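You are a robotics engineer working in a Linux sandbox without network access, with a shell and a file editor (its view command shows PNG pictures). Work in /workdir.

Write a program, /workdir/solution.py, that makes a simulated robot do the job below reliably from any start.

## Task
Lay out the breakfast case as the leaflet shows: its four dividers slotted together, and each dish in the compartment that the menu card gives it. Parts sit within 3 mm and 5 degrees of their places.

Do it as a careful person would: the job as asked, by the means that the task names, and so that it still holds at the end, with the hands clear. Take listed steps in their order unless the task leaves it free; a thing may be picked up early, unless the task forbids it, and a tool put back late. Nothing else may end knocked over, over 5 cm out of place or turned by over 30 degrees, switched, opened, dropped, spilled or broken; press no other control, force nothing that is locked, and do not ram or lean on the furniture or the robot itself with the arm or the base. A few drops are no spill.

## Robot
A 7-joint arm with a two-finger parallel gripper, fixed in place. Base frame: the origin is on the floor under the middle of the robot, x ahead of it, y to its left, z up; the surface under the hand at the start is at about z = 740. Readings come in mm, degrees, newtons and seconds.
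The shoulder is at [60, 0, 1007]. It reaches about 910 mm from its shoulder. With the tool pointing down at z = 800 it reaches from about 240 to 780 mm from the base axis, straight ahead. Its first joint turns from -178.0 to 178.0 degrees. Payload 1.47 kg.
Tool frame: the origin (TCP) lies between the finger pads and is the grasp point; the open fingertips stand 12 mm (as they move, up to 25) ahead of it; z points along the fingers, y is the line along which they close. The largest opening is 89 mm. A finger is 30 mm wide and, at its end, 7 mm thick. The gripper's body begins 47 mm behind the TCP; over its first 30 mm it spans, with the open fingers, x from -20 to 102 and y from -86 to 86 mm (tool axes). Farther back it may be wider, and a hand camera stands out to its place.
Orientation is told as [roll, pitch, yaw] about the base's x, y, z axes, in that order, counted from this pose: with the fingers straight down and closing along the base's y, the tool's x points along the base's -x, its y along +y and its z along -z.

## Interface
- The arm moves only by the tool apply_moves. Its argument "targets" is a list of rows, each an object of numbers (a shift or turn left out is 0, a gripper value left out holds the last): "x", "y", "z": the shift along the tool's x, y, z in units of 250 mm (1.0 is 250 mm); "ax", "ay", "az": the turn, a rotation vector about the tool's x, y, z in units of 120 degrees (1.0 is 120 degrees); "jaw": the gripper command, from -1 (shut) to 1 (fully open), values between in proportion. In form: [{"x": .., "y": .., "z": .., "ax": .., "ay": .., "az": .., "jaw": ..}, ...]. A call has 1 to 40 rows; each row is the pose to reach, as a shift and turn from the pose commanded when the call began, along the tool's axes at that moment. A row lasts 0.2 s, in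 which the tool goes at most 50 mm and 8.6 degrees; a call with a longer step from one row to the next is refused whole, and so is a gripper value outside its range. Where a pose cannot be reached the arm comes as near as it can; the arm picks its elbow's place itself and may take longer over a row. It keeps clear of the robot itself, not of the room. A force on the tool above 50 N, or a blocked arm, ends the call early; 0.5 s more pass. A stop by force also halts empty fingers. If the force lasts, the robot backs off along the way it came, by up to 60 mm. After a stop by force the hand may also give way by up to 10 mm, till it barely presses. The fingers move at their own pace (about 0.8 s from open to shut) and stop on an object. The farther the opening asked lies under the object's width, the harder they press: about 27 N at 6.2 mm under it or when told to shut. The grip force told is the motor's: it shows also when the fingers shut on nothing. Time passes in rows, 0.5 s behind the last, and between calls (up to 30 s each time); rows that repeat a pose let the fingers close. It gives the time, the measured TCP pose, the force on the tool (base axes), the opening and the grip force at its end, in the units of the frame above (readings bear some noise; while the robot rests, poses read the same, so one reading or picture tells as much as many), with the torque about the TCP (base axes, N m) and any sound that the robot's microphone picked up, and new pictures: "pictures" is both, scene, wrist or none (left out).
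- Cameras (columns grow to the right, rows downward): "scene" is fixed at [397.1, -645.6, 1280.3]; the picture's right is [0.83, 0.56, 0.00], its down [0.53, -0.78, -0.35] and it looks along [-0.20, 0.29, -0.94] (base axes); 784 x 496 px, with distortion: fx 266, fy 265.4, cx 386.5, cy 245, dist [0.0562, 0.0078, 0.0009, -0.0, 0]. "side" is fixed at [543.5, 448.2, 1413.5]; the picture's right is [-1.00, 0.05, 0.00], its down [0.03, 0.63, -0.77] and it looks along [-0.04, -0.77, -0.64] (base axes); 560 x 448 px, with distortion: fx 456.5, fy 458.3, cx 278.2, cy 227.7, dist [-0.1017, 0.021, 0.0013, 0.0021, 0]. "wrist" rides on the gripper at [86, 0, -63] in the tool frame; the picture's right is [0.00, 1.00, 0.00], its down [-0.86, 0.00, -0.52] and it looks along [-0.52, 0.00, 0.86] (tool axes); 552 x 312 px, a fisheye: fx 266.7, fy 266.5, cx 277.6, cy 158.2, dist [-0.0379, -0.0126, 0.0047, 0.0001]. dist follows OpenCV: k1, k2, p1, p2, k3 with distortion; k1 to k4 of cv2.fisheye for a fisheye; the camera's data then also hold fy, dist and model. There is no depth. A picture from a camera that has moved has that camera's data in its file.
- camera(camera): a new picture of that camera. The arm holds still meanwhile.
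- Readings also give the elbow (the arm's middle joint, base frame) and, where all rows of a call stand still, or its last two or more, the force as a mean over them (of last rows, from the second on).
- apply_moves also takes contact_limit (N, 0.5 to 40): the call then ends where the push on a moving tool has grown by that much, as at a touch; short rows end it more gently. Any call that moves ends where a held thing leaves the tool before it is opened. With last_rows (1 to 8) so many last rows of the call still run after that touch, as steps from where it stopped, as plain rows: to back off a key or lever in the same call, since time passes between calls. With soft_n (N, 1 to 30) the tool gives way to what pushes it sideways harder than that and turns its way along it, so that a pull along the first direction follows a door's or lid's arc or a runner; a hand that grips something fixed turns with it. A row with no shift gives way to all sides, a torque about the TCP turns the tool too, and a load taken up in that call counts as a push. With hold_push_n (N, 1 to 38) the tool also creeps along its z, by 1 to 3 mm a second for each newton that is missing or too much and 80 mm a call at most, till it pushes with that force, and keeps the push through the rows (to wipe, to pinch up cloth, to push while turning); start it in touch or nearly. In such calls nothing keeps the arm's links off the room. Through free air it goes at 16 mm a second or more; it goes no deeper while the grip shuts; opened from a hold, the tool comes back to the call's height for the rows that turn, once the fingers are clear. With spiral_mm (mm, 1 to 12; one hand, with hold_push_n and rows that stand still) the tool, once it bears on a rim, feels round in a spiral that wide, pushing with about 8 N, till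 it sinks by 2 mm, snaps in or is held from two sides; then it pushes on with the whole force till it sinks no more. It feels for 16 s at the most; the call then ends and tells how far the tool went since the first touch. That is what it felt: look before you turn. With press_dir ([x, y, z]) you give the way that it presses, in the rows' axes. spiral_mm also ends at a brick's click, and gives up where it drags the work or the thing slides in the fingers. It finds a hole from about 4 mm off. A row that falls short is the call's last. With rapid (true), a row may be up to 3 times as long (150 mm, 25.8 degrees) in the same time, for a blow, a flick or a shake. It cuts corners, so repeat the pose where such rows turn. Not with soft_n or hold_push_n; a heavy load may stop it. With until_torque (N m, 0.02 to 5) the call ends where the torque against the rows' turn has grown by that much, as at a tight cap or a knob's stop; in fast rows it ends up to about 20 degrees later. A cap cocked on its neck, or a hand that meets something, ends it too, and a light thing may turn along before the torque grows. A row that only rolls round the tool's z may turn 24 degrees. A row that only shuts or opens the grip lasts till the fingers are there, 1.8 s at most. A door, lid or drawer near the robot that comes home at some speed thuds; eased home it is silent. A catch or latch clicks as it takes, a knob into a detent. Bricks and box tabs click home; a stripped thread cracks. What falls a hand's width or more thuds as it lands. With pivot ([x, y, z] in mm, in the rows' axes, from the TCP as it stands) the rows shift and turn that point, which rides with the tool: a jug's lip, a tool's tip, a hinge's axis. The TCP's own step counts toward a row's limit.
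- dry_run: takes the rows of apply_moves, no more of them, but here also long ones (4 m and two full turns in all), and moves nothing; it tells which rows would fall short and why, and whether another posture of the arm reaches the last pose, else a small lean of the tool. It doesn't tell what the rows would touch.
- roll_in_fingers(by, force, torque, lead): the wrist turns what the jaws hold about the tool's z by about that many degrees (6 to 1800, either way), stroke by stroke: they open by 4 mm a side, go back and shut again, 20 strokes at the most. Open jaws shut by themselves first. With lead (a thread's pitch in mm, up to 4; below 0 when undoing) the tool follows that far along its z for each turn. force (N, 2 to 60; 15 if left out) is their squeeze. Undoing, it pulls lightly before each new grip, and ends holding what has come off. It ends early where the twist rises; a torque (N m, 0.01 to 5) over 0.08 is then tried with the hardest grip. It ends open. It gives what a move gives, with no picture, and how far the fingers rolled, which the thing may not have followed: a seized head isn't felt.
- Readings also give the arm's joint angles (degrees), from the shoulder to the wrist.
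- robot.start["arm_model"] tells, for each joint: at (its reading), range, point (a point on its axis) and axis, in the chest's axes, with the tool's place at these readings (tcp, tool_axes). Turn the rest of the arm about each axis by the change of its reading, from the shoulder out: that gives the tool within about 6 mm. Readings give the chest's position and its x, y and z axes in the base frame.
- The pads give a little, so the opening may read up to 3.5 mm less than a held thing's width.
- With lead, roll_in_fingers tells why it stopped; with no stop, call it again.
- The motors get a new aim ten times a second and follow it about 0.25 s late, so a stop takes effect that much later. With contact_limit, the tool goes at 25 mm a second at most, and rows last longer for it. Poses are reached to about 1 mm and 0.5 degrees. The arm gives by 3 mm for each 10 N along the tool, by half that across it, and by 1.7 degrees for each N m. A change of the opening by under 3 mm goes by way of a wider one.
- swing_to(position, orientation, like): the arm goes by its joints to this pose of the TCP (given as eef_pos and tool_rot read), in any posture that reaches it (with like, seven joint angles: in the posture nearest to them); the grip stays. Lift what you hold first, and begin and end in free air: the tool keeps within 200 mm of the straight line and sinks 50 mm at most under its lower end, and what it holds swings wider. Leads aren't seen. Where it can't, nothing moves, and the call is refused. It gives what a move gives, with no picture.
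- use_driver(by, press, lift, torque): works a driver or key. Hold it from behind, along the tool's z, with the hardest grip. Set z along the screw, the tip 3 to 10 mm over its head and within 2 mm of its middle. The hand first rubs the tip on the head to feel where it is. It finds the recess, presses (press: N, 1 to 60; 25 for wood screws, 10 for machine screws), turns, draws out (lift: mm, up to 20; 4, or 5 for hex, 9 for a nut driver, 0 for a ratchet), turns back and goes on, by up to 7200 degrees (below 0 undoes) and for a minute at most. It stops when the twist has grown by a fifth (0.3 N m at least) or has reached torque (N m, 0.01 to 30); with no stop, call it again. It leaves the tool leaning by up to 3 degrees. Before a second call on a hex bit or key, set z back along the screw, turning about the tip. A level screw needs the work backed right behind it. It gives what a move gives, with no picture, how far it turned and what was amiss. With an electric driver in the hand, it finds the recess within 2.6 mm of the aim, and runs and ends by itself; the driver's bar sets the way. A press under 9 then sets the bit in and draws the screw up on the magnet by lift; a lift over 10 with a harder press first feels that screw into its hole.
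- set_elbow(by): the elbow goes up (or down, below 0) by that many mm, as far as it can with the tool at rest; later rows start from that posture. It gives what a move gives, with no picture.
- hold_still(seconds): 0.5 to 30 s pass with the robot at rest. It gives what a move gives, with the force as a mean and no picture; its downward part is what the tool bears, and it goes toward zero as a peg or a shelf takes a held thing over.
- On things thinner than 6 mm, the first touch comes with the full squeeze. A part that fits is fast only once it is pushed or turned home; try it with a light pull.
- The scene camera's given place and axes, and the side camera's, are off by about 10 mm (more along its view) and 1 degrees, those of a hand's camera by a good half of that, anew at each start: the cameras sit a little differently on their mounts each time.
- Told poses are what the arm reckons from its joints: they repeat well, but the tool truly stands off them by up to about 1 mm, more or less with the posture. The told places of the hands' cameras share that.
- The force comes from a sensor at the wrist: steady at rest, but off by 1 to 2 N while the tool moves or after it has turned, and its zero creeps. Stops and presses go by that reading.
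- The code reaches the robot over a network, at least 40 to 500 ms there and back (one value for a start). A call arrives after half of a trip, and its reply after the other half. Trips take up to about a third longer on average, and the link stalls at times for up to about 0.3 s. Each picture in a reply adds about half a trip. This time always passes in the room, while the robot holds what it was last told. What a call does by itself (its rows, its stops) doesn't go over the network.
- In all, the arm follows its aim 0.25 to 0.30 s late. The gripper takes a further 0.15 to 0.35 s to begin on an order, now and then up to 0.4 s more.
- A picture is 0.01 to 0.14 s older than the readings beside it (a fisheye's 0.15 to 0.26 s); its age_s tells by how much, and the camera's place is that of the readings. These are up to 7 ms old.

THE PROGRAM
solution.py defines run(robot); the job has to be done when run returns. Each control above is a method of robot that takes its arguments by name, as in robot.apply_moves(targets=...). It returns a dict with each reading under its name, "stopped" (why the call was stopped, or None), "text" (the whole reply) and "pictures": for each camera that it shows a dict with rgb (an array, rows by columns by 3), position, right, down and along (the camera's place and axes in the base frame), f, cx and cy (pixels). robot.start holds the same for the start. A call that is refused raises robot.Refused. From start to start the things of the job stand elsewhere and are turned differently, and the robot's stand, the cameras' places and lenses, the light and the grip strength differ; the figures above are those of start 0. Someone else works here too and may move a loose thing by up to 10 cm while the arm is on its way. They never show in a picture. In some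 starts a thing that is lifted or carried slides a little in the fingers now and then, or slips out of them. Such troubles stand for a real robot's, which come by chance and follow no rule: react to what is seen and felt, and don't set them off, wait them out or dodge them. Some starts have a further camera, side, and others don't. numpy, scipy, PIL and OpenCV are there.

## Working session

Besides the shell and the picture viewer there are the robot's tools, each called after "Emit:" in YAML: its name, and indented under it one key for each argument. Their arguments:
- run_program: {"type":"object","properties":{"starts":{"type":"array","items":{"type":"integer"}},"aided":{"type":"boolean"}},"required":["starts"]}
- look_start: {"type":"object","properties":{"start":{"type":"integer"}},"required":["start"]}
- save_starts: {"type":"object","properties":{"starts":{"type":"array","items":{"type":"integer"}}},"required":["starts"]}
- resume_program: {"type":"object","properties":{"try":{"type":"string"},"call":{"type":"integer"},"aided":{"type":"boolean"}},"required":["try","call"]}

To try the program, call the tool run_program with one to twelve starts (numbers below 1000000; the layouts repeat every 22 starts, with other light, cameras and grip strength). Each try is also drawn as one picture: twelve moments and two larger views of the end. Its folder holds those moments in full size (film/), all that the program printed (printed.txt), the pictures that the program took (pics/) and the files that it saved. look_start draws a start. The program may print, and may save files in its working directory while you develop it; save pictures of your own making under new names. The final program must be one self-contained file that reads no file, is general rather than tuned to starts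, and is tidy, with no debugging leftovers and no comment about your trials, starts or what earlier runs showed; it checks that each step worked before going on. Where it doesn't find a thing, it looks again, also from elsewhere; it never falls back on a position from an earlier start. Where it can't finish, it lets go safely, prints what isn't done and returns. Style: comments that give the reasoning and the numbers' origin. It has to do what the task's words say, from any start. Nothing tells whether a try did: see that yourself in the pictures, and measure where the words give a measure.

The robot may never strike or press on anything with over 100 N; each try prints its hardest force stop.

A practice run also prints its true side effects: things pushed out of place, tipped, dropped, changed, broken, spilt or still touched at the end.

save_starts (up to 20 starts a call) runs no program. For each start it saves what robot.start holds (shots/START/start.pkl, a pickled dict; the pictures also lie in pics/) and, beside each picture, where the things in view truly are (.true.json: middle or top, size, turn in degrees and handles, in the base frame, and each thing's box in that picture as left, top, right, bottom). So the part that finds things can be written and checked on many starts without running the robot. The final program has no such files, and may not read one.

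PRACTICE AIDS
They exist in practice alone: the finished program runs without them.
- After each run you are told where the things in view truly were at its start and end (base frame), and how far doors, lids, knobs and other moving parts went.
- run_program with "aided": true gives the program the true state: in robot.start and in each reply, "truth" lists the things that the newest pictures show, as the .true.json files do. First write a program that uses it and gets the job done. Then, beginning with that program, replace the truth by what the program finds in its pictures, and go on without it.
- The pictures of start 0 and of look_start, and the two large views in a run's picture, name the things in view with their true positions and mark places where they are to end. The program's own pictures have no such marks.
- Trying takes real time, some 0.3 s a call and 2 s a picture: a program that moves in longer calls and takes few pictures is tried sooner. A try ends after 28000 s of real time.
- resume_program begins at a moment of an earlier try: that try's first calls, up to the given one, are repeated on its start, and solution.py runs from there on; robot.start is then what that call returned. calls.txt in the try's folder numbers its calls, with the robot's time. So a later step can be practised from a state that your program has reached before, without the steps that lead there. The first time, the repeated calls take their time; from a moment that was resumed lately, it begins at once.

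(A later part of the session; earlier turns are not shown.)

```bash
cd /workdir && ls && wc -l prog/*.py && cat build.sh && cat prog/a_head.py
```

```text
__pycache__
an1.py
an2.py
an3.py
build.sh
dev
ed.py
ld.py
mont.py
pics
prog
prog_bak1
reach.py
runs
shots
solution.py
src
start0
tr.py
v
  161 prog/a_head.py
  447 prog/b_see.py
  180 prog/c_arm.py
  751 prog/d_job.py
 1539 total
#!/bin/sh
cd /workdir; cat prog/[a-y]_*.py > solution.py
[ "$1" = clean ] || cat dev/debug.py $2 >> solution.py
python3 -m py_compile solution.py && wc -l solution.py
"""Lays out the breakfast case: long dividers, short dividers, then the dishes row by row.

Everything is found with the wrist camera, whose mount is first calibrated on the case. Each
part is looked at just before it is gripped, measured in the hand, lowered to a touch and
checked in its place. Lengths are in mm, angles in degrees, forces in N; a pose is a 4 x 4
matrix in the base frame.
"""
import itertools
from collections import namedtuple
from contextlib import suppress
from functools import cache

import cv2
import numpy as np
from numpy.linalg import inv, norm
from scipy.ndimage import gaussian_filter1d
from scipy.optimize import linear_sum_assignment
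from scipy.spatial.transform import Rotation

# ---------------------------------------------------------------------------------------------
# The kit, as measured on its parts. A part's frame lies at its middle, z up, x along its length.

TABLE = 740.0
CASE = np.array([222.0, 204.0, 30.0])
WALL = 6.0
FLOOR = 8.0                       # the case's floor, and the holder's slots, above the table
CELL = np.array([72.0, 66.0])     # from one compartment to the next
HOLDER = np.array([120.0, 200.0, 16.0])
SLOTS = {-78: "red", -26: "red", 26: "black", 78: "black"}             # along the holder's y
DIVIDER = {"red": np.array([209.0, 6.0, 26.0]), "black": np.array([190.0, 6.0, 26.0])}
DISH = np.array([52.0, 52.0, 45.0])
LYING = 87                        # the tilt of a dish on its side, as it narrows toward its foot
FOOD = {"purple": "yellow", "orange": "green", "green": "yellow",      # the colour in each dish
        "yellow": "black", "blue": "white", "pink": "green",
        "brown": "white", "white": "plum", "teal": "orange"}
BOARD_SLOPE = 62                  # the leaflet and the menu card lean back on struts
LEAFLET = (420, 305)              # width, and length up the slope
CARD = (180, 216)


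class Trouble(Exception):
    """A step did not work."""


# ---------------------------------------------------------------------------------------------
# Geometry. The helpers take single poses and stacks of poses alike.

UP = np.array([0.0, 0.0, 1.0])
MIDDLE = np.zeros((1, 3))


def unit(v):
    return v / np.maximum(norm(v, axis=-1, keepdims=True), 1e-9)


def wrap(angle):
    return (angle + 180) % 360 - 180


def heading(v):
    return np.degrees(np.arctan2(v[..., 1], v[..., 0]))


def tilt(pose):
    return np.degrees(np.arccos(np.clip(pose[..., 2, 2], -1, 1)))


def grid(*axes):
    return np.array(list(itertools.product(*axes)), float)


def circle(radius, z, count):
    angle = np.linspace(0, 2 * np.pi, count, endpoint=False)
    return np.column_stack([radius * np.cos(angle), radius * np.sin(angle), np.full(count, z)])


def frame(origin, axes=np.eye(3)):
    pose = np.zeros(np.broadcast_shapes(np.shape(origin)[:-1], axes.shape[:-2]) + (4, 4))
    pose[..., :3, :3], pose[..., :3, 3], pose[..., 3, 3] = axes, origin, 1
    return pose


def shift(x=0.0, y=0.0, z=0.0):
    return frame([x, y, z])


def turn(x=0.0, y=0.0, z=0.0):
    """The pose of a rotation vector."""
    return frame(np.zeros(3), cv2.Rodrigues(np.radians([x, y, z]))[0])


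def stepped(pose, step):
    """The pose after a shift and a turn (six numbers) in its own frame."""
    return pose @ frame(step[..., :3], Rotation.from_rotvec(np.radians(step[..., 3:])).as_matrix())


def step_between(start, goal):
    """The six numbers that take start to goal."""
    relative = inv(start) @ goal
    return np.hstack([place(relative), Rotation.from_matrix(relative[..., :3, :3]).as_rotvec(degrees=True)])


def place(pose):
    return pose[..., :3, 3]


def apart(a, b):
    return norm(place(a) - place(b), axis=-1)


def apply(pose, points):
    return points @ np.swapaxes(pose[..., :3, :3], -1, -2) + place(pose)[..., None, :]


def gap(points, pose, size):
    """How far points are from a box, or from a dish; below zero inside."""
    local = abs(apply(inv(pose), points))
    if size is DISH:
        local[..., :2] = norm(local[..., :2], axis=-1, keepdims=True) * [1, 0]
    beyond = local - size / 2
    return norm(np.maximum(beyond, 0), axis=-1) + np.minimum(beyond.max(-1), 0)


def board_block(foot, width, length):
    """A leaning board with the room behind it, as a box."""
    return foot @ turn(x=BOARD_SLOPE) @ shift(0, length / 2, -150), np.array([width, length, 300.0])


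# ---------------------------------------------------------------------------------------------
# The robot's shape, from its description.

SHOULDER = np.array([60.0, 0.0, 1007.0])
UNTURNED = turn(y=180)            # the tool's pose at zero roll, pitch and yaw
DOWN = turn(x=180)                # fingers down, with the camera toward +x
CAMERA = shift(86, 0, -63.4) @ turn(y=-31.14) @ turn(z=90)             # in the tool's frame
WIDEST = 89.0


def azimuth(pose):
    return heading(place(pose) - SHOULDER)


def reach(pose):
    return norm((place(pose) - SHOULDER)[..., :2], axis=-1)


def fingertip(opening):
    """How far the tips stand ahead of the TCP: the links swing them back as they open."""
    return np.interp(opening, [0, 24, 44, 70, WIDEST], [24.5, 25, 23.7, 19, 12])


def finger_blocks(opening):
    """The corners of each finger's plate, of the rib on its back and of its link."""
    pad, tip = opening / 2, fingertip(opening)
    plate = grid([-15, 15], [pad, pad + 7], [tip, tip - 31])
    rib = grid([-7, 7], [pad, pad + 14], [tip - 6, tip - 60])
    link = np.vstack([grid([-15, 15], [pad + 2, pad + 20], [tip - 32, tip - 80]),
                      grid([-15, 15], [pad + 50], [tip - 62, tip - 90])])
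    return [block * [1, side, 1] for side in (-1, 1) for block in (plate, rib, link)]
```

```bash
cd /workdir && cat prog/b_see.py
```

```text
# ---------------------------------------------------------------------------------------------
# Seeing. A thing is described by probes (points that should show a colour), which find it, and
# by edges (dark on their inner side), which fix its pose to a fraction of a pixel.

# Hue, its tolerance, least saturation, least and most brightness: measured on the parts in
# pictures that are scaled to make the table white. The glaze pales much where it mirrors.
HUES = {"red": (0, 11, .35, .25, .95), "orange": (19, 9, .35, .6, 2), "brown": (18, 16, .12, .2, .65),
        "wood": (33, 9, .17, .55, 1.2), "yellow": (47, 9, .35, .5, 2), "green": (115, 28, .2, .2, 2),
        "teal": (184, 18, .22, .2, 2), "blue": (226, 14, .28, .2, 2), "purple": (266, 18, .2, .2, 2),
        "pink": (335, 17, .14, .6, 2), "plum": (351, 8, .35, .25, .95)}

Probe = namedtuple("Probe", "colour points normals", defaults=[UP])
# An edge counts where its face is turned to the camera and the face beyond it is not.
Edges = namedtuple("Edges", "points tangents normals beyond")


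def ramp(value, zero, one):
    return np.clip((value - zero) / (one - zero), 0, 1)


class View:
    """One wrist picture. Its maps hold NaN where the fingers or the lens's rim hide the room."""

    def __init__(self, picture, tool, opening, mount):
        self.picture, self.tool, self.opening = picture, tool, opening
        self.camera = tool @ mount
        rgb = picture["rgb"].astype(np.float32)
        clear = np.zeros(rgb.shape[:2], np.uint8)
        cv2.circle(clear, (round(picture["cx"]), round(picture["cy"])), rgb.shape[1] // 2 - 4, 1, -1)
        for block in finger_blocks(opening):
            corners = self.pixels(apply(inv(mount), block)).round().astype(np.int32)
            cv2.fillConvexPoly(clear, cv2.convexHull(corners), 0)
        clear = cv2.erode(clear, np.ones((5, 5), np.uint8)) > 0
        self.veil = np.where(clear, 0, np.nan).astype(np.float32)
        # The table fills most of the pale pixels: it gives the exposure and the colour cast.
        shown = rgb[clear][::7]
        rgb /= np.median(shown[shown.min(1) >= .7 * np.percentile(shown.min(1), 92)], 0) + 1e-3
        rgb = cv2.GaussianBlur(rgb, (0, 0), .7)
        self.tones = np.sqrt(rgb) + self.veil[..., None]          # the root brings out dark edges
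        self.hsv = cv2.cvtColor(rgb, cv2.COLOR_RGB2HSV)
        self.grey = rgb.mean(2) + self.veil
        self.maps = {}

    def pixels(self, points):
        """Where points in the camera's frame show (OpenCV's fisheye model)."""
        lens = self.picture
        x, y, z = np.moveaxis(points, -1, 0).astype(np.float32, order="C")
        off_axis = np.sqrt(x * x + y * y) + 1e-6
        angle = np.minimum(np.arctan2(off_axis, z), 1.5)
        scale = angle * np.polyval(np.float32([*lens["dist"][::-1], 1]), angle * angle) / off_axis
        return np.stack([x * scale * float(lens["f"]) + float(lens["cx"]),
                         y * scale * float(lens["fy"]) + float(lens["cy"])], -1)

    def shows(self, colour):
        """How well each pixel fits a colour, from 0 to 1."""
        if colour not in self.maps:
            hue, saturation, value = cv2.split(self.hsv)
            if colour.startswith("not "):
                fit = 1 - self.shows(colour[4:])
            elif colour == "black":
                fit = ramp(value, .6, .36) * ramp(saturation * value, .16, .08)
            elif colour == "white":
                fit = ramp(value, .5, .8) * ramp(saturation, .2, .1)
            elif colour == "vivid":
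                fit = ramp(saturation, .14, .28)
            elif colour == "pale":                                # table or paper, also in shade
                fit = ramp(value, .42, .7) * ramp(saturation, .26, .16)
            elif colour == "china":                               # lighter or bluer than the table
                bluish = ramp(abs(hue - 215), 50, 25) * ramp(saturation, .02, .06)
                fit = self.shows("pale") * (ramp(value, 1.04, 1.16) + bluish) / 2
            else:
                middle, tolerance, vivid, darkest, lightest = HUES[colour]
                fit = (np.exp(-.5 * (wrap(hue - middle) / tolerance) ** 2)
                       * ramp(saturation, .4 * vivid, vivid)
                       * ramp(value, .6 * darkest, darkest) * ramp(value, 1.3 * lightest, lightest))
            self.maps[colour] = fit + self.veil
        return self.maps[colour]

    def colour_at(self, poses, probe):
        """The fit at each point of a probe, for poses in the camera's frame; NaN if unseen."""
        fit = sample(self.shows(probe.colour), self.pixels(apply(poses, probe.points)))
        return np.where(facing(poses, probe.points, probe.normals), fit, np.nan)

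    def contrast(self, these, those):
        """How much pairs of pixels differ, from 0 to 1; if unseen, as much as bare grain does."""
        step = norm(sample(self.tones, these) - sample(self.tones, those), axis=-1)
        return np.nan_to_num(step / (step + .06), nan=.25)

    def outline(self, pose, edges):
        """The edge points that show at a pose in the camera's frame, their pixels and normals."""
        at = self.pixels(apply(pose, edges.points))
        along = unit(self.pixels(apply(pose, edges.points + edges.tangents)) - at)
        shown = (facing(pose, edges.points, edges.normals) & ~facing(pose, edges.points, edges.beyond)
                 & np.isfinite(sample(self.veil, at[None])[0]))
        return edges.points[shown], at[shown], along[shown, ::-1] * np.float32([-1, 1])

    def match(self, pose, edges, span):
        """For each visible edge point, the best step from dark to light within span pixels.

        Gives the points, the pixels of the steps, the outward directions there and weights.
        """
        points, at, out = self.outline(pose, edges)
        if not len(points):
            return points, at, out, np.zeros(0)
        along = out[:, ::-1] * np.float32([1, -1])
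        blur = max(1.2, span / 1.5)                               # in samples, two to the pixel
        pad = round(3 * blur)
        offsets = np.arange(-2 * span - pad, 2 * span + pad + 1, dtype=np.float32) / 2
        lines = at[:, None] + offsets[:, None] * out[:, None]
        strips = np.mean([sample(self.grey, lines + k * along[:, None]) for k in (-1.5, 0, 1.5)], 0)
        shown = np.isfinite(strips[:, len(offsets) // 2 - 4:][:, :9]).all(1)
        steps = gaussian_filter1d(strips[shown], blur, order=1, truncate=3)[:, pad:-pad] * 2.5 * blur
        before, middle, after, offsets = steps[:, :-2], steps[:, 1:-1], steps[:, 2:], offsets[pad + 1:-pad - 1]
        peaks = np.where((middle > before) & (middle > after), middle, 0) * (1 - .3 * (offsets / span) ** 2)
        refined = np.nan_to_num(offsets + np.clip((after - before) / (8 * middle - 4 * (before + after) + 1e-9), -.25, .25))
        offset = np.take_along_axis(refined, peaks.argmax(1)[:, None], 1)
        return points[shown], at[shown] + offset * out[shown], out[shown], ramp(peaks.max(1), .02, .12)


def sample(image, pixels):
    return cv2.remap(image, pixels, None, cv2.INTER_LINEAR, borderValue=np.nan)


def facing(poses, points, normals):
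    """Which points lie on a surface that is turned to the camera, for poses in its frame."""
    normals = np.broadcast_to(normals, points.shape)
    return place(inv(poses)) @ normals.T > np.sum(normals * points, 1)


def likeness(views, poses, probes):
    """From 0 to 1, how well things at these poses would explain the views.

    Near views count most. It is a geometric mean over the probes, as all of them have to fit;
    one that hardly shows counts as a poor fit.
    """
    local = [inv(view.camera) @ poses for view in views]
    weights = [(400 / np.maximum(norm(place(seen), axis=1), 100)) ** 4 for seen in local]
    logs = []
    for probe in probes:
        fits = [view.colour_at(seen, probe) for view, seen in zip(views, local)]
        total = sum(weight * np.nansum(fit, 1) for weight, fit in zip(weights, fits))
        count = sum(weight * np.isfinite(fit).sum(1) for weight, fit in zip(weights, fits))
        shown = ramp(np.isfinite(fits).sum((0, 2)), 0, .3 * len(probe.points))
        logs.append(np.log(.02 + shown * total / (count + 1e-9) + (1 - shown) * .25))
    return np.exp(np.mean(logs, 0))


def search(score, seeds, spread):
    """The pose with the highest score, and that score.

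    The best seeds climb by random steps of this spread (three shifts, three turns); each round
    keeps fewer of them and takes shorter steps.
    """
    random = np.random.default_rng(0)
    poses = seeds
    scores = np.concatenate([score(batch) for batch in np.array_split(seeds, len(seeds) // 2000 + 1)])
    for stage, keep in enumerate((128, 96, 64, 32, 16, 8, 4, 2, 1)):
        steps = random.normal(size=(max(12, 160 // keep), 6)) * spread * .75 ** stage
        steps[0] = 0
        tried = stepped(poses[np.argsort(-scores)[:keep], None], steps)
        scores = score(tried.reshape(-1, 4, 4)).reshape(len(tried), -1)
        poses, scores = tried[np.arange(len(tried)), scores.argmax(1)], scores.max(1)
    return poses[0], scores[0]


def find(views, seeds, probes, spread):
    return search(lambda poses: likeness(views, poses, probes), seeds, spread)


def trace(views, pose, edges, spread):
    """The pose nearby whose edges lie best on those in the views, and their contrast (0 to 1)."""
    outlines = [(view, *view.outline(inv(view.camera) @ pose, edges)) for view in views]

    def score(poses):
        contrasts = [np.zeros((len(poses), 1))]
        for view, points, at, out in outlines:
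            if len(points):
                moved = view.pixels(apply(inv(view.camera) @ poses, points)) - at
                there = at + out * np.sum(moved * out, -1, keepdims=True)
                contrasts.append(view.contrast(there - out, there + out))
        # A slight pull toward the given pose settles what the views leave open.
        strayed = step_between(pose, poses) / np.maximum(spread, 1e-3 + .1 * max(spread))
        return np.hstack(contrasts).mean(1) - .003 * np.sum(strayed ** 2, 1)

    steps = np.random.default_rng(1).normal(size=(1500, 6)) * spread
    return search(score, stepped(pose, steps), np.array(spread) / 3)


def adjust(views, seen_from, edges, spread, spans, x=None):
    """Robust least squares: the numbers x that lay the edges on those in the views.

    seen_from(view, x) is the thing's pose in that view's camera; spread is how far from zero each
    number is expected (0 holds it). Also gives the share of the edge points that agree.
    """
    def misses(x):
        return np.concatenate([np.sum((view.pixels(apply(seen_from(view, x), points)) - found) * out, 1)
                               for view, (points, found, out, _) in zip(views, matches)])

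    free = np.flatnonzero(spread)
    prior = 1 / np.array(spread, float)[free] ** 2
    x = np.zeros(len(spread)) if x is None else x.copy()
    for span in spans:
        matches = [view.match(seen_from(view, x), edges, span) for view in views]
        trust = np.concatenate([match[3] for match in matches])
        miss = misses(x)
        slopes = np.column_stack([(misses(x + .1 * axis) - miss) / .1 for axis in np.eye(len(x))[free]])
        step = np.zeros(len(free))
        for scale in (span / 1.5, span / 3, span / 3, span / 3):
            weighted = slopes.T * trust / (1 + ((miss + slopes @ step) / scale) ** 2)
            step = -np.linalg.solve(weighted @ slopes + np.diag(prior), weighted @ miss + prior * x[free])
        x[free] += step
    return x, np.sum(trust * (abs(miss + slopes @ step) < 1.2)) / max(len(trust), 25)


def fit(views, pose, edges, spread, spans=(6, 4, 3, 2)):
    """The pose nearby that fits the edges in the views, and the share of them that agree."""
    x, agreement = adjust(views, lambda view, x: inv(view.camera) @ stepped(pose, x), edges, spread, spans)
    return stepped(pose, x), agreement


def seeds_around(middle, radius, spacing, heights, yaws=(0,)):
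    """Upright poses on a grid over a disc."""
    steps = np.arange(-(radius // spacing), radius // spacing + 1) * spacing
    spots = grid(steps, steps, np.atleast_1d(heights))
    spots = spots[norm(spots[:, :2], axis=1) <= radius] + [*middle[:2], 0]
    return np.concatenate([frame(spots) @ turn(z=yaw) for yaw in yaws])


# ---------------------------------------------------------------------------------------------
# What the things look like.

OUTWARD = circle(1, 0, 60)


def level_edges(points, tangents):
    normals = np.tile(UP, (len(points), 1))
    return Edges(points, tangents, normals, -normals)


def rectangle(length, width, z, count):
    """So many points on each edge of a level rectangle, counter-clockwise as seen from above."""
    corners = np.array([[1, 1, 0], [-1, 1, 0], [-1, -1, 0], [1, -1, 0]]) * [length / 2, width / 2, 0]
    sides = np.roll(corners, -1, 0) - corners
    points = corners + np.linspace(0, 1, count + 2)[1:-1, None, None] * sides + z * UP
    return level_edges(points.reshape(-1, 3), np.tile(unit(sides), (count, 1)))


def ring_edges(radius, z, normals, beyond):
    return Edges(*np.broadcast_arrays(radius * OUTWARD + z * UP, np.cross(UP, OUTWARD), normals, beyond))


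def joined(*parts):
    return Edges(*map(np.vstack, zip(*parts)))


def silhouette(*parts):
    """These edges wherever just one of the two faces that meet there shows."""
    edges = joined(*parts)
    return joined(edges, edges._replace(normals=edges.beyond, beyond=edges.normals))


def case_rim(inset, count):
    return rectangle(CASE[0] - 2 * inset, CASE[1] - 2 * inset, CASE[2] / 2, count)


def on_board(colour, points):
    """A probe on a leaning board, whose frame lies at the middle of its foot with x to the right."""
    slope = turn(x=BOARD_SLOPE)
    return Probe(colour, apply(slope, points), slope[:3, 2])


def around(middles, offsets):
    return (middles[:, None] + offsets).reshape(-1, 3)


# The glossy rim is lighter than the wall inside it and darker than the table outside it.
CASE_EDGES = joined(case_rim(0, 42), case_rim(WALL, 42))
CASE_PROBES = [Probe("not pale", case_rim(5, 6).points), Probe("pale", case_rim(-8, 6).points),
               Probe("black", case_rim(3, 6).points),
               Probe("red", grid([-85, -36, 36, 85], [-75, -33, 33, 75], [FLOOR]))]

GROOVE = rectangle(HOLDER[0], 9, HOLDER[2] / 2, 8)
HOLDER_EDGES = joined(rectangle(*HOLDER[:2], HOLDER[2] / 2, 20),
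                      *(GROOVE._replace(points=GROOVE.points + [0, slot, 0]) for slot in SLOTS))

FLANK = OUTWARD - .07 * UP                                             # the normals of a dish's wall
RIM_EDGES = joined(ring_edges(23.2, 22.9, UP, -UP), ring_edges(25.8, 22.4, UP, -UP))
FOOT_EDGES = ring_edges(21.8, -22.5, FLANK, -UP)
DISH_EDGES = joined(RIM_EDGES, FOOT_EDGES)
FALLEN_EDGES = silhouette(ring_edges(25.8, 22.4, FLANK, UP), FOOT_EDGES, *(
    ring_edges(24.3 + .07 * z, z, FLANK, np.roll(FLANK, 1, 0))._replace(tangents=UP + .07 * OUTWARD)
    for z in np.linspace(-18, 18, 14)))

DISCS = grid([163.5, 111, 58.5], [-53, 0, 53], [0])[:, [1, 0, 2]]      # 37 wide, back row first
CARD_PROBES = [on_board("vivid", around(DISCS[row:row + 3], circle(13, 0, 6))) for row in (0, 3, 6)]
CARD_PROBES += [on_board("white", around(DISCS[column::3], circle(26, 0, 6))) for column in range(3)]
PANELS = grid([-150, -50, 50, 150], [66, 193], [0])                    # the leaflet's eight drawings
LEAFLET_PROBES = [on_board("not pale", around(PANELS[column:column + 2], grid([-33, 0, 33], [-12, 12], [0])))
                  for column in (0, 2, 4, 6)]
LEAFLET_PROBES += [on_board("pale", around(PANELS, grid([-51, 51], [0], [0]))),
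                   on_board("pale", around(PANELS, grid([-25, 25], [-46, 50], [0])))]


def dish_probes(colour):
    top, outward = DISH[2] / 2, circle(1, 0, 12)
    return [Probe(colour, np.vstack([circle(24.7, top, 12), circle(25, 10, 12), circle(24, -5, 12)]),
                  np.vstack([np.tile(UP, (12, 1)), outward - .45 * UP, outward - .45 * UP])),
            Probe(FOOD[colour], np.vstack([circle(11, top - 1, 8), circle(4, top - 1, 3)])),
            Probe("not pale", circle(22, top, 12)),
            Probe("pale", circle(34, top, 12), .4 * UP - outward)]


def fallen_probes(colour):
    """A dish from any side; its lower half may be hidden in a compartment."""
    top, glaze = DISH[2] / 2, "china" if colour == "white" else colour
    rings = ((24, 19), (23, 6), (22, -6), (21, -19), (14, -top))
    points = np.vstack([circle(radius, z, 12) for radius, z in rings])
    normals = np.vstack([circle(1, 0, 12)] * 4 + [-UP] * 12)
    return [Probe(glaze, points[:24], normals[:24]), Probe(glaze, points, normals),
            Probe("not " + glaze, np.vstack([circle(17, top, 8), circle(7, top, 4)]))]


def find_fallen_dish(views, spots, colour):
    """A dish near one of these spots, however it lies, and how sure that is (0 to 1).

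    Its colours tell where it is, but hardly how it is turned: the outline decides that.
    """
    level, free = [3, 3, 3, 0, 0, 0], [3, 3, 3, 7, 7, 0]
    pose, _ = find(views, spots, dish_probes(colour)[:-1], level)
    guesses = [trace(views, pose, FALLEN_EDGES, level)]
    probes = fallen_probes(colour)
    blobs = likeness(views, spots, [Probe(probes[0].colour, grid([-12, 12], [-12, 12], [-15, 0]))])
    likeliest = spots[np.argsort(-blobs)[:150]]
    for lean, count, spread in ((38, 8, free), (LYING, 8, free), (180, 1, level)):
        for yaw in range(0, 360, 360 // count):
            pose, _ = find(views, likeliest @ turn(z=yaw) @ turn(y=lean), probes, spread)
            guesses.append(trace(views, pose, FALLEN_EDGES, spread))
    poses, contrasts = zip(*guesses)
    scores = contrasts * likeness(views, np.array(poses), probes) ** .15
    return poses[scores.argmax()], scores.max()


def top_edges(size):
    """The edges of a divider's top; its glossy faces only mirror the table."""
    return rectangle(size[0] - .5, size[1] - .5, size[2] / 2 - .3, 20)


def divider_probes(colour):
    """An upright divider whose end toward +x is out over the table; last, the holder beside it."""
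    half, _, top = DIVIDER[colour] / 2
    return [Probe("not " + colour, grid([half + 3, half + 7], [-1, 1], [top])),
            Probe(colour, grid([half - 2, half - 5, half - 9], [0], [top])),
            Probe(colour, grid(np.linspace(-55, half - 15, 10), [0], [top])),
            Probe(colour, grid(np.linspace(4 - half, -60, 5), [0], [top])),
            Probe("wood", grid([-40, 0, 40], [-16, 16], [-5]))]


def divider_edges(colour):
    """A divider's outline from any side. Its notches, 7 wide, open upward in a red one."""
    half, thick, top = DIVIDER[colour] / 2 * [1, 1, 1 if colour == "red" else -1]
    near, far = CELL[0 if colour == "red" else 1] / 2 + np.array([-3.5, 3.5])
    corners = np.array([[near, 0, top], [near, 0, 0], [far, 0, 0], [far, 0, top], [half, 0, top], [half, 0, -top]])
    corners = np.vstack([corners, corners[::-1] * [-1, 1, 1]])
    parts = []
    for start, end in zip(corners, np.roll(corners, -1, 0)):
        points = np.linspace(start, end, int(norm(end - start) ** .5) + 2)[1:-1]
        along = unit(end - start)
        parts += [Edges(*np.broadcast_arrays(points + thick * face, along, face, np.cross(along, [0, top, 0])))
                  for face in grid([0], [-1, 1], [0])]
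    return silhouette(*parts)


def settle_divider(views, bar, colour):
    """How a divider that runs along this pose's x lies, and the contrast of its outline."""
    edges = divider_edges(colour)
    guesses = [trace(views, bar @ shift(x) @ turn(x=roll), edges, [6, 2.5, 4, 15, 2.5, 1.5])
               for x, roll in grid([-28, 0, 28], [-90, -45, 0, 45, 90])]
    best, _ = max(guesses, key=lambda guess: guess[1])
    # Only its notches tell its top edge from its bottom edge.
    return max((trace(views, best @ turn(x=roll), edges, [8, 1.5, 1.5, 8, 1, .7]) for roll in (-15, 0, 15, 165, 180, 195)),
               key=lambda guess: guess[1])


def find_fallen_divider(views, seeds, colour, bars):
    """A divider, however it lies, that is none of the known bars, and how sure that is (0 to 1).

    It is first sought as a line of its colour that differs from what lies on both sides of it.
    """
    line = grid(np.linspace(-.46, .46, 10) * DIVIDER[colour][0], [0], [0])

    def score(poses):
        points, aside = apply(poses, line), 18 * unit(np.cross(UP, poses[:, None, :3, 0]))
        fits = []
        for view in views:
            left, middle, right = (view.pixels(apply(inv(view.camera), points + side * aside))
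                                   for side in (-1, 0, 1))
            fits.append((.3 + .7 * np.nan_to_num(sample(view.shows(colour), middle), nan=1))
                        * np.sqrt(view.contrast(middle, left) * view.contrast(middle, right)))
        free = np.all([gap(points, *bar) > 4 for bar in bars + tried], 0)
        return np.sqrt(np.where(free, np.mean(fits, 0), .1)).mean(1)

    tried = []
    for _ in range(3):
        tried.append((search(score, seeds, [6, 3, 5, 0, 4, 2])[0], DIVIDER[colour]))
    poses, contrasts = zip(*(settle_divider(views, bar, colour) for bar, _ in tried))
    tried.clear()
    scores = contrasts * score(np.array(poses))
    return poses[scores.argmax()], scores.max()


def holder_probes(filled):
    """The holder, with a divider of the given colour in each of the given slots."""
    top = HOLDER[2] / 2
    probes = [Probe("wood", grid([-52, -20, 20, 52], [-92, -52, 0, 52, 92], [top])),
              Probe("white", np.vstack([grid([-72, 72], [-52, 0, 52], [-top]),
                                        grid([-40, 0, 40], [-125, 125], [-top])])),
              Probe("not pale", grid([-50, -20, 20, 50], SLOTS, [top]))]
    for slot, colour in filled.items():
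        length, _, height = DIVIDER[colour]
        probes.append(Probe(colour, grid(np.linspace(-.47, .47, 10) * length, [slot], [height - 4])))
    return probes


def read_menu(views, card):
    """The colours of the card's nine discs, back row first and from left to right."""
    colours = list(FOOD)
    fits = [[likeness(views, card[None], [on_board(colour, disc + circle(10, 0, 8))])[0]
             for colour in colours] for disc in DISCS]
    discs, chosen = linear_sum_assignment(np.log(fits), maximize=True)
    return [colours[k] for k in chosen], np.array(fits)[discs, chosen].min()


def calibrate(views, case):
    """The camera's true mount and the case's pose, from views of the case with the hand turned.

    An error of the mount turns with the hand while the case stays, which tells the two apart.
    """
    def seen_from(view, x):
        return inv(view.tool @ stepped(CAMERA, x[:6])) @ stepped(case, x[6:])

    spread = [8, 8, 12, 1, 1, 1, 20, 20, 0, 0, 0, 5]              # twice the mount's told error
    # The outer edge goes first: from far off the two edges of the rim cannot be told apart.
    x, _ = adjust(views, seen_from, case_rim(0, 42), spread, (24, 16, 10, 6, 4))
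    x, agreement = adjust(views, seen_from, CASE_EDGES, spread, (3, 2, 2), x)
    return stepped(CAMERA, x[:6]), stepped(case, x[6:]), agreement
```

```bash
cd /workdir && cat prog/c_arm.py
```

```text
# ---------------------------------------------------------------------------------------------
# Moving. Ways are laid out round the base, so that they neither cross it nor wind up the wrist.

CRUISE = 865.0                    # a carried dish then passes 15 mm over the dishes in the case


def pose_at(angle, radius, z, twist=0.0, roll=0.0, pitch=0.0):
    """A tool pose. Without twist the camera is on the far side; pitch raises the camera's side."""
    return (shift(*SHOULDER[:2]) @ turn(z=angle) @ shift(radius, 0, z)
            @ turn(z=-twist) @ turn(x=roll) @ turn(y=-pitch) @ DOWN)


def coordinates(pose):
    """The numbers that give this pose in pose_at."""
    yaw, roll, pitch = Rotation.from_matrix((pose @ DOWN)[..., :3, :3]).as_euler("ZXY", degrees=True).T
    return np.array([azimuth(pose), reach(pose), pose[..., 2, 3], wrap(azimuth(pose) - yaw), roll, -pitch])


def at_height(pose, z):
    return shift(z=z - pose[2, 3]) @ pose


def way(start, goal, step, bow=0.0):
    """Poses from start to goal, at most step mm and 8 degrees apart, bowed toward the base."""
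    first, last = coordinates(start), coordinates(goal)
    count = 1
    while True:
        poses = np.array([pose_at(*first + share * (last - first) - [0, bow * np.sin(np.pi * share), 0, 0, 0, 0])
                          for share in np.linspace(0, 1, count + 1)])
        turns = Rotation.from_matrix((inv(poses[:-1]) @ poses[1:])[:, :3, :3]).magnitude()
        excess = max(apart(poses[:-1], poses[1:]).max() / step, np.degrees(turns.max()) / 8)
        if excess <= 1:
            return poses[1:]
        count = int(count * excess) + 1


def reachable(poses):
    """Whether the arm takes these poses with the elbow up, short of its joints' ends.

    From the arm model: the upper arm is 298 long and the forearm 351; the wrist's centre lies
    247 behind the TCP and 76 off the tool's axis, on the side that the forearm comes from.
    """
    tool_x, tool_z = poses[..., :3, 0], poses[..., :3, 2]
    flange = place(poses) - 247 * tool_z - SHOULDER
    forearm = unit(flange * [1, 1, 0])
    for _ in range(8):
        bend = np.sum(forearm * tool_z, -1, keepdims=True)
        side = unit(forearm - bend * tool_z)
        wrist = flange - 76 * side
        span = norm(wrist, axis=-1, keepdims=True)
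        slope = (np.arcsin(wrist[..., 2:] / span)
                 - np.arccos(np.clip((span ** 2 + 351 ** 2 - 298 ** 2) / (2 * 351 * span), -1, 1)))
        forearm = unit(wrist * [1, 1, 0]) * np.cos(slope) + UP * np.sin(slope)
    # The wrist stays well bent, and bent downward: if it straightens, the forearm spins round.
    downward = -np.sum(unit(tool_z - bend * forearm) * unit(UP - np.sin(slope) * forearm), -1)
    return ((span[..., 0] < 641) & (bend[..., 0] < np.cos(np.radians(20))) & (downward > np.cos(np.radians(72)))
            & (np.sum(side * tool_x, -1) > np.cos(np.radians(150))))


def overhead(pose):
    """The pose at cruising height or above, drawn toward the base if the reach asks for it."""
    angle, radius, z, *turns = coordinates(pose)
    poses = np.array([pose_at(angle, radius - inward, max(z, CRUISE), *turns) for inward in range(0, 250, 5)])
    return poses[reachable(poses).argmax()]


@cache
def hand(opening):
    """Points on the hand's surface: the fingers, the camera and the body up to the wrist."""
    fingers = [(block[:, None] + block).reshape(-1, 3) / 2 for block in finger_blocks(opening)]
    body = [circle(radius, z, 12) for radius, z in ((50, -80), (80, -140), (60, -200), (70, -260))]
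    return np.unique(np.vstack([*fingers, grid([50, 102], [-40, 0, 40], [-47, -110]), *body]), axis=0)


def clearance(poses, points, obstacles):
    """For each pose, the least distance of these points on the tool from the obstacles."""
    points = apply(poses, points)
    room = np.full(points.shape[:-2], np.inf)
    for obstacle in obstacles:
        room = np.minimum(room, gap(points, *obstacle).min(-1))
    return room


class Arm:
    """Keeps the commanded pose, from which the rows of a call count."""

    def __init__(self, robot):
        self.robot, self.reading = robot, robot.start
        self.pose, self.opening, self.mount = self.measured(), WIDEST, CAMERA
        self.load = np.zeros((0, 3))                              # points on what is held
        self.origin = None                                        # the pose and opening it was taken with

    def measured(self):
        axes = Rotation.from_euler("xyz", self.reading["tool_rot"], degrees=True).as_matrix()
        return frame(self.reading["eef_pos"], axes) @ UNTURNED

    def width(self):
        return self.reading["gripper_width"]

    def holds(self):
        return len(self.load) > 0

    def follow(self, poses, **options):
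        """Runs through the poses, a row for each; True if a touch has ended that early."""
        for batch in np.array_split(poses, (len(poses) + 39) // 40):
            rows = [dict(zip(("x", "y", "z", "ax", "ay", "az"), row), jaw=2 * self.opening / WIDEST - 1)
                    for row in (step_between(self.pose, batch) / np.repeat([250, 120], 3)).tolist()]
            try:
                self.reading = self.robot.apply_moves(targets=rows, **options)
            except self.robot.Refused as refusal:
                raise Trouble(f"a move was refused ({refusal})") from refusal
            stop = self.reading["stopped"] or ""
            if "left the tool" in stop or self.holds() and self.width() < self.opening + 2:
                self.pose = self.measured()
                self.release(self.origin[1])
                raise Trouble("it slipped out of the fingers")
            if "on the row's line" in stop:
                line = unit(place(batch[-1]) - place(self.pose))
                nearest = batch[apart(batch, self.measured()).argmin()]
                self.pose = shift(*line * (line @ (place(self.measured()) - place(nearest)))) @ nearest
                return True
            if stop or "out of reach" in self.reading["text"]:
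                self.pose = self.measured()
                raise Trouble(stop or "it is out of reach")
            self.pose = batch[-1]
        return False

    def go(self, goal, step=30):
        self.follow(way(self.pose, goal, step))

    def feel(self, goal, force, step):
        """Goes toward the goal till the push has grown by this force; True if it has."""
        return self.follow(way(self.pose, goal, step), contact_limit=force)

    def rise(self):
        if self.pose[2, 3] < CRUISE - 1:
            self.go(overhead(self.pose), 20)

    def set_fingers(self, opening):
        self.opening = opening
        self.follow([self.pose] * 2)

    def grip(self, width, load):
        self.origin = self.pose, self.opening
        self.set_fingers(max(0, width - 7))                       # that far under, it grips fully
        if not -4.5 < self.width() - width < 2.5:                 # the pads give by up to 3.5
            self.release(self.origin[1])
            raise Trouble("the fingers did not shut on it")
        self.load = load

    def release(self, opening):
        self.load = np.zeros((0, 3))
        self.set_fingers(opening)

    def look(self):
        """A view from here. The row at rest outlasts the picture's age."""
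        self.follow([self.pose], pictures="wrist")
        picture = self.reading["pictures"]["wrist"]
        # The camera's axes are told more finely than the tool's angles.
        axes = np.column_stack([picture[axis] for axis in ("right", "down", "along")]) @ CAMERA[:3, :3].T
        tool = frame(self.reading["eef_pos"], Rotation.from_matrix(axes).as_matrix())
        return View(picture, tool, self.width(), self.mount)

    def swing(self, goal):
        """Goes by the joints, to the posture with the elbow straight up; by rows if refused."""
        angle, _, _, twist, _, _ = coordinates(goal).tolist()
        angles = Rotation.from_matrix((goal @ UNTURNED)[:3, :3]).as_euler("xyz", degrees=True)
        try:
            self.reading = self.robot.swing_to(position=place(goal).tolist(), orientation=angles.tolist(),
                                               like=[angle, 0, 0, 105, 0, 75, twist])
            self.pose = self.measured() if self.reading["stopped"] else goal
        except self.robot.Refused:
            self.go(goal)

    def raise_elbow(self):
        """Rows let the elbow drift to the side, which costs reach and room for the wrist."""
        if abs(self.reading["joint angles"][2]) > 12 or abs(self.reading["joint angles"][4]) > 100:
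            self.swing(self.pose)
```

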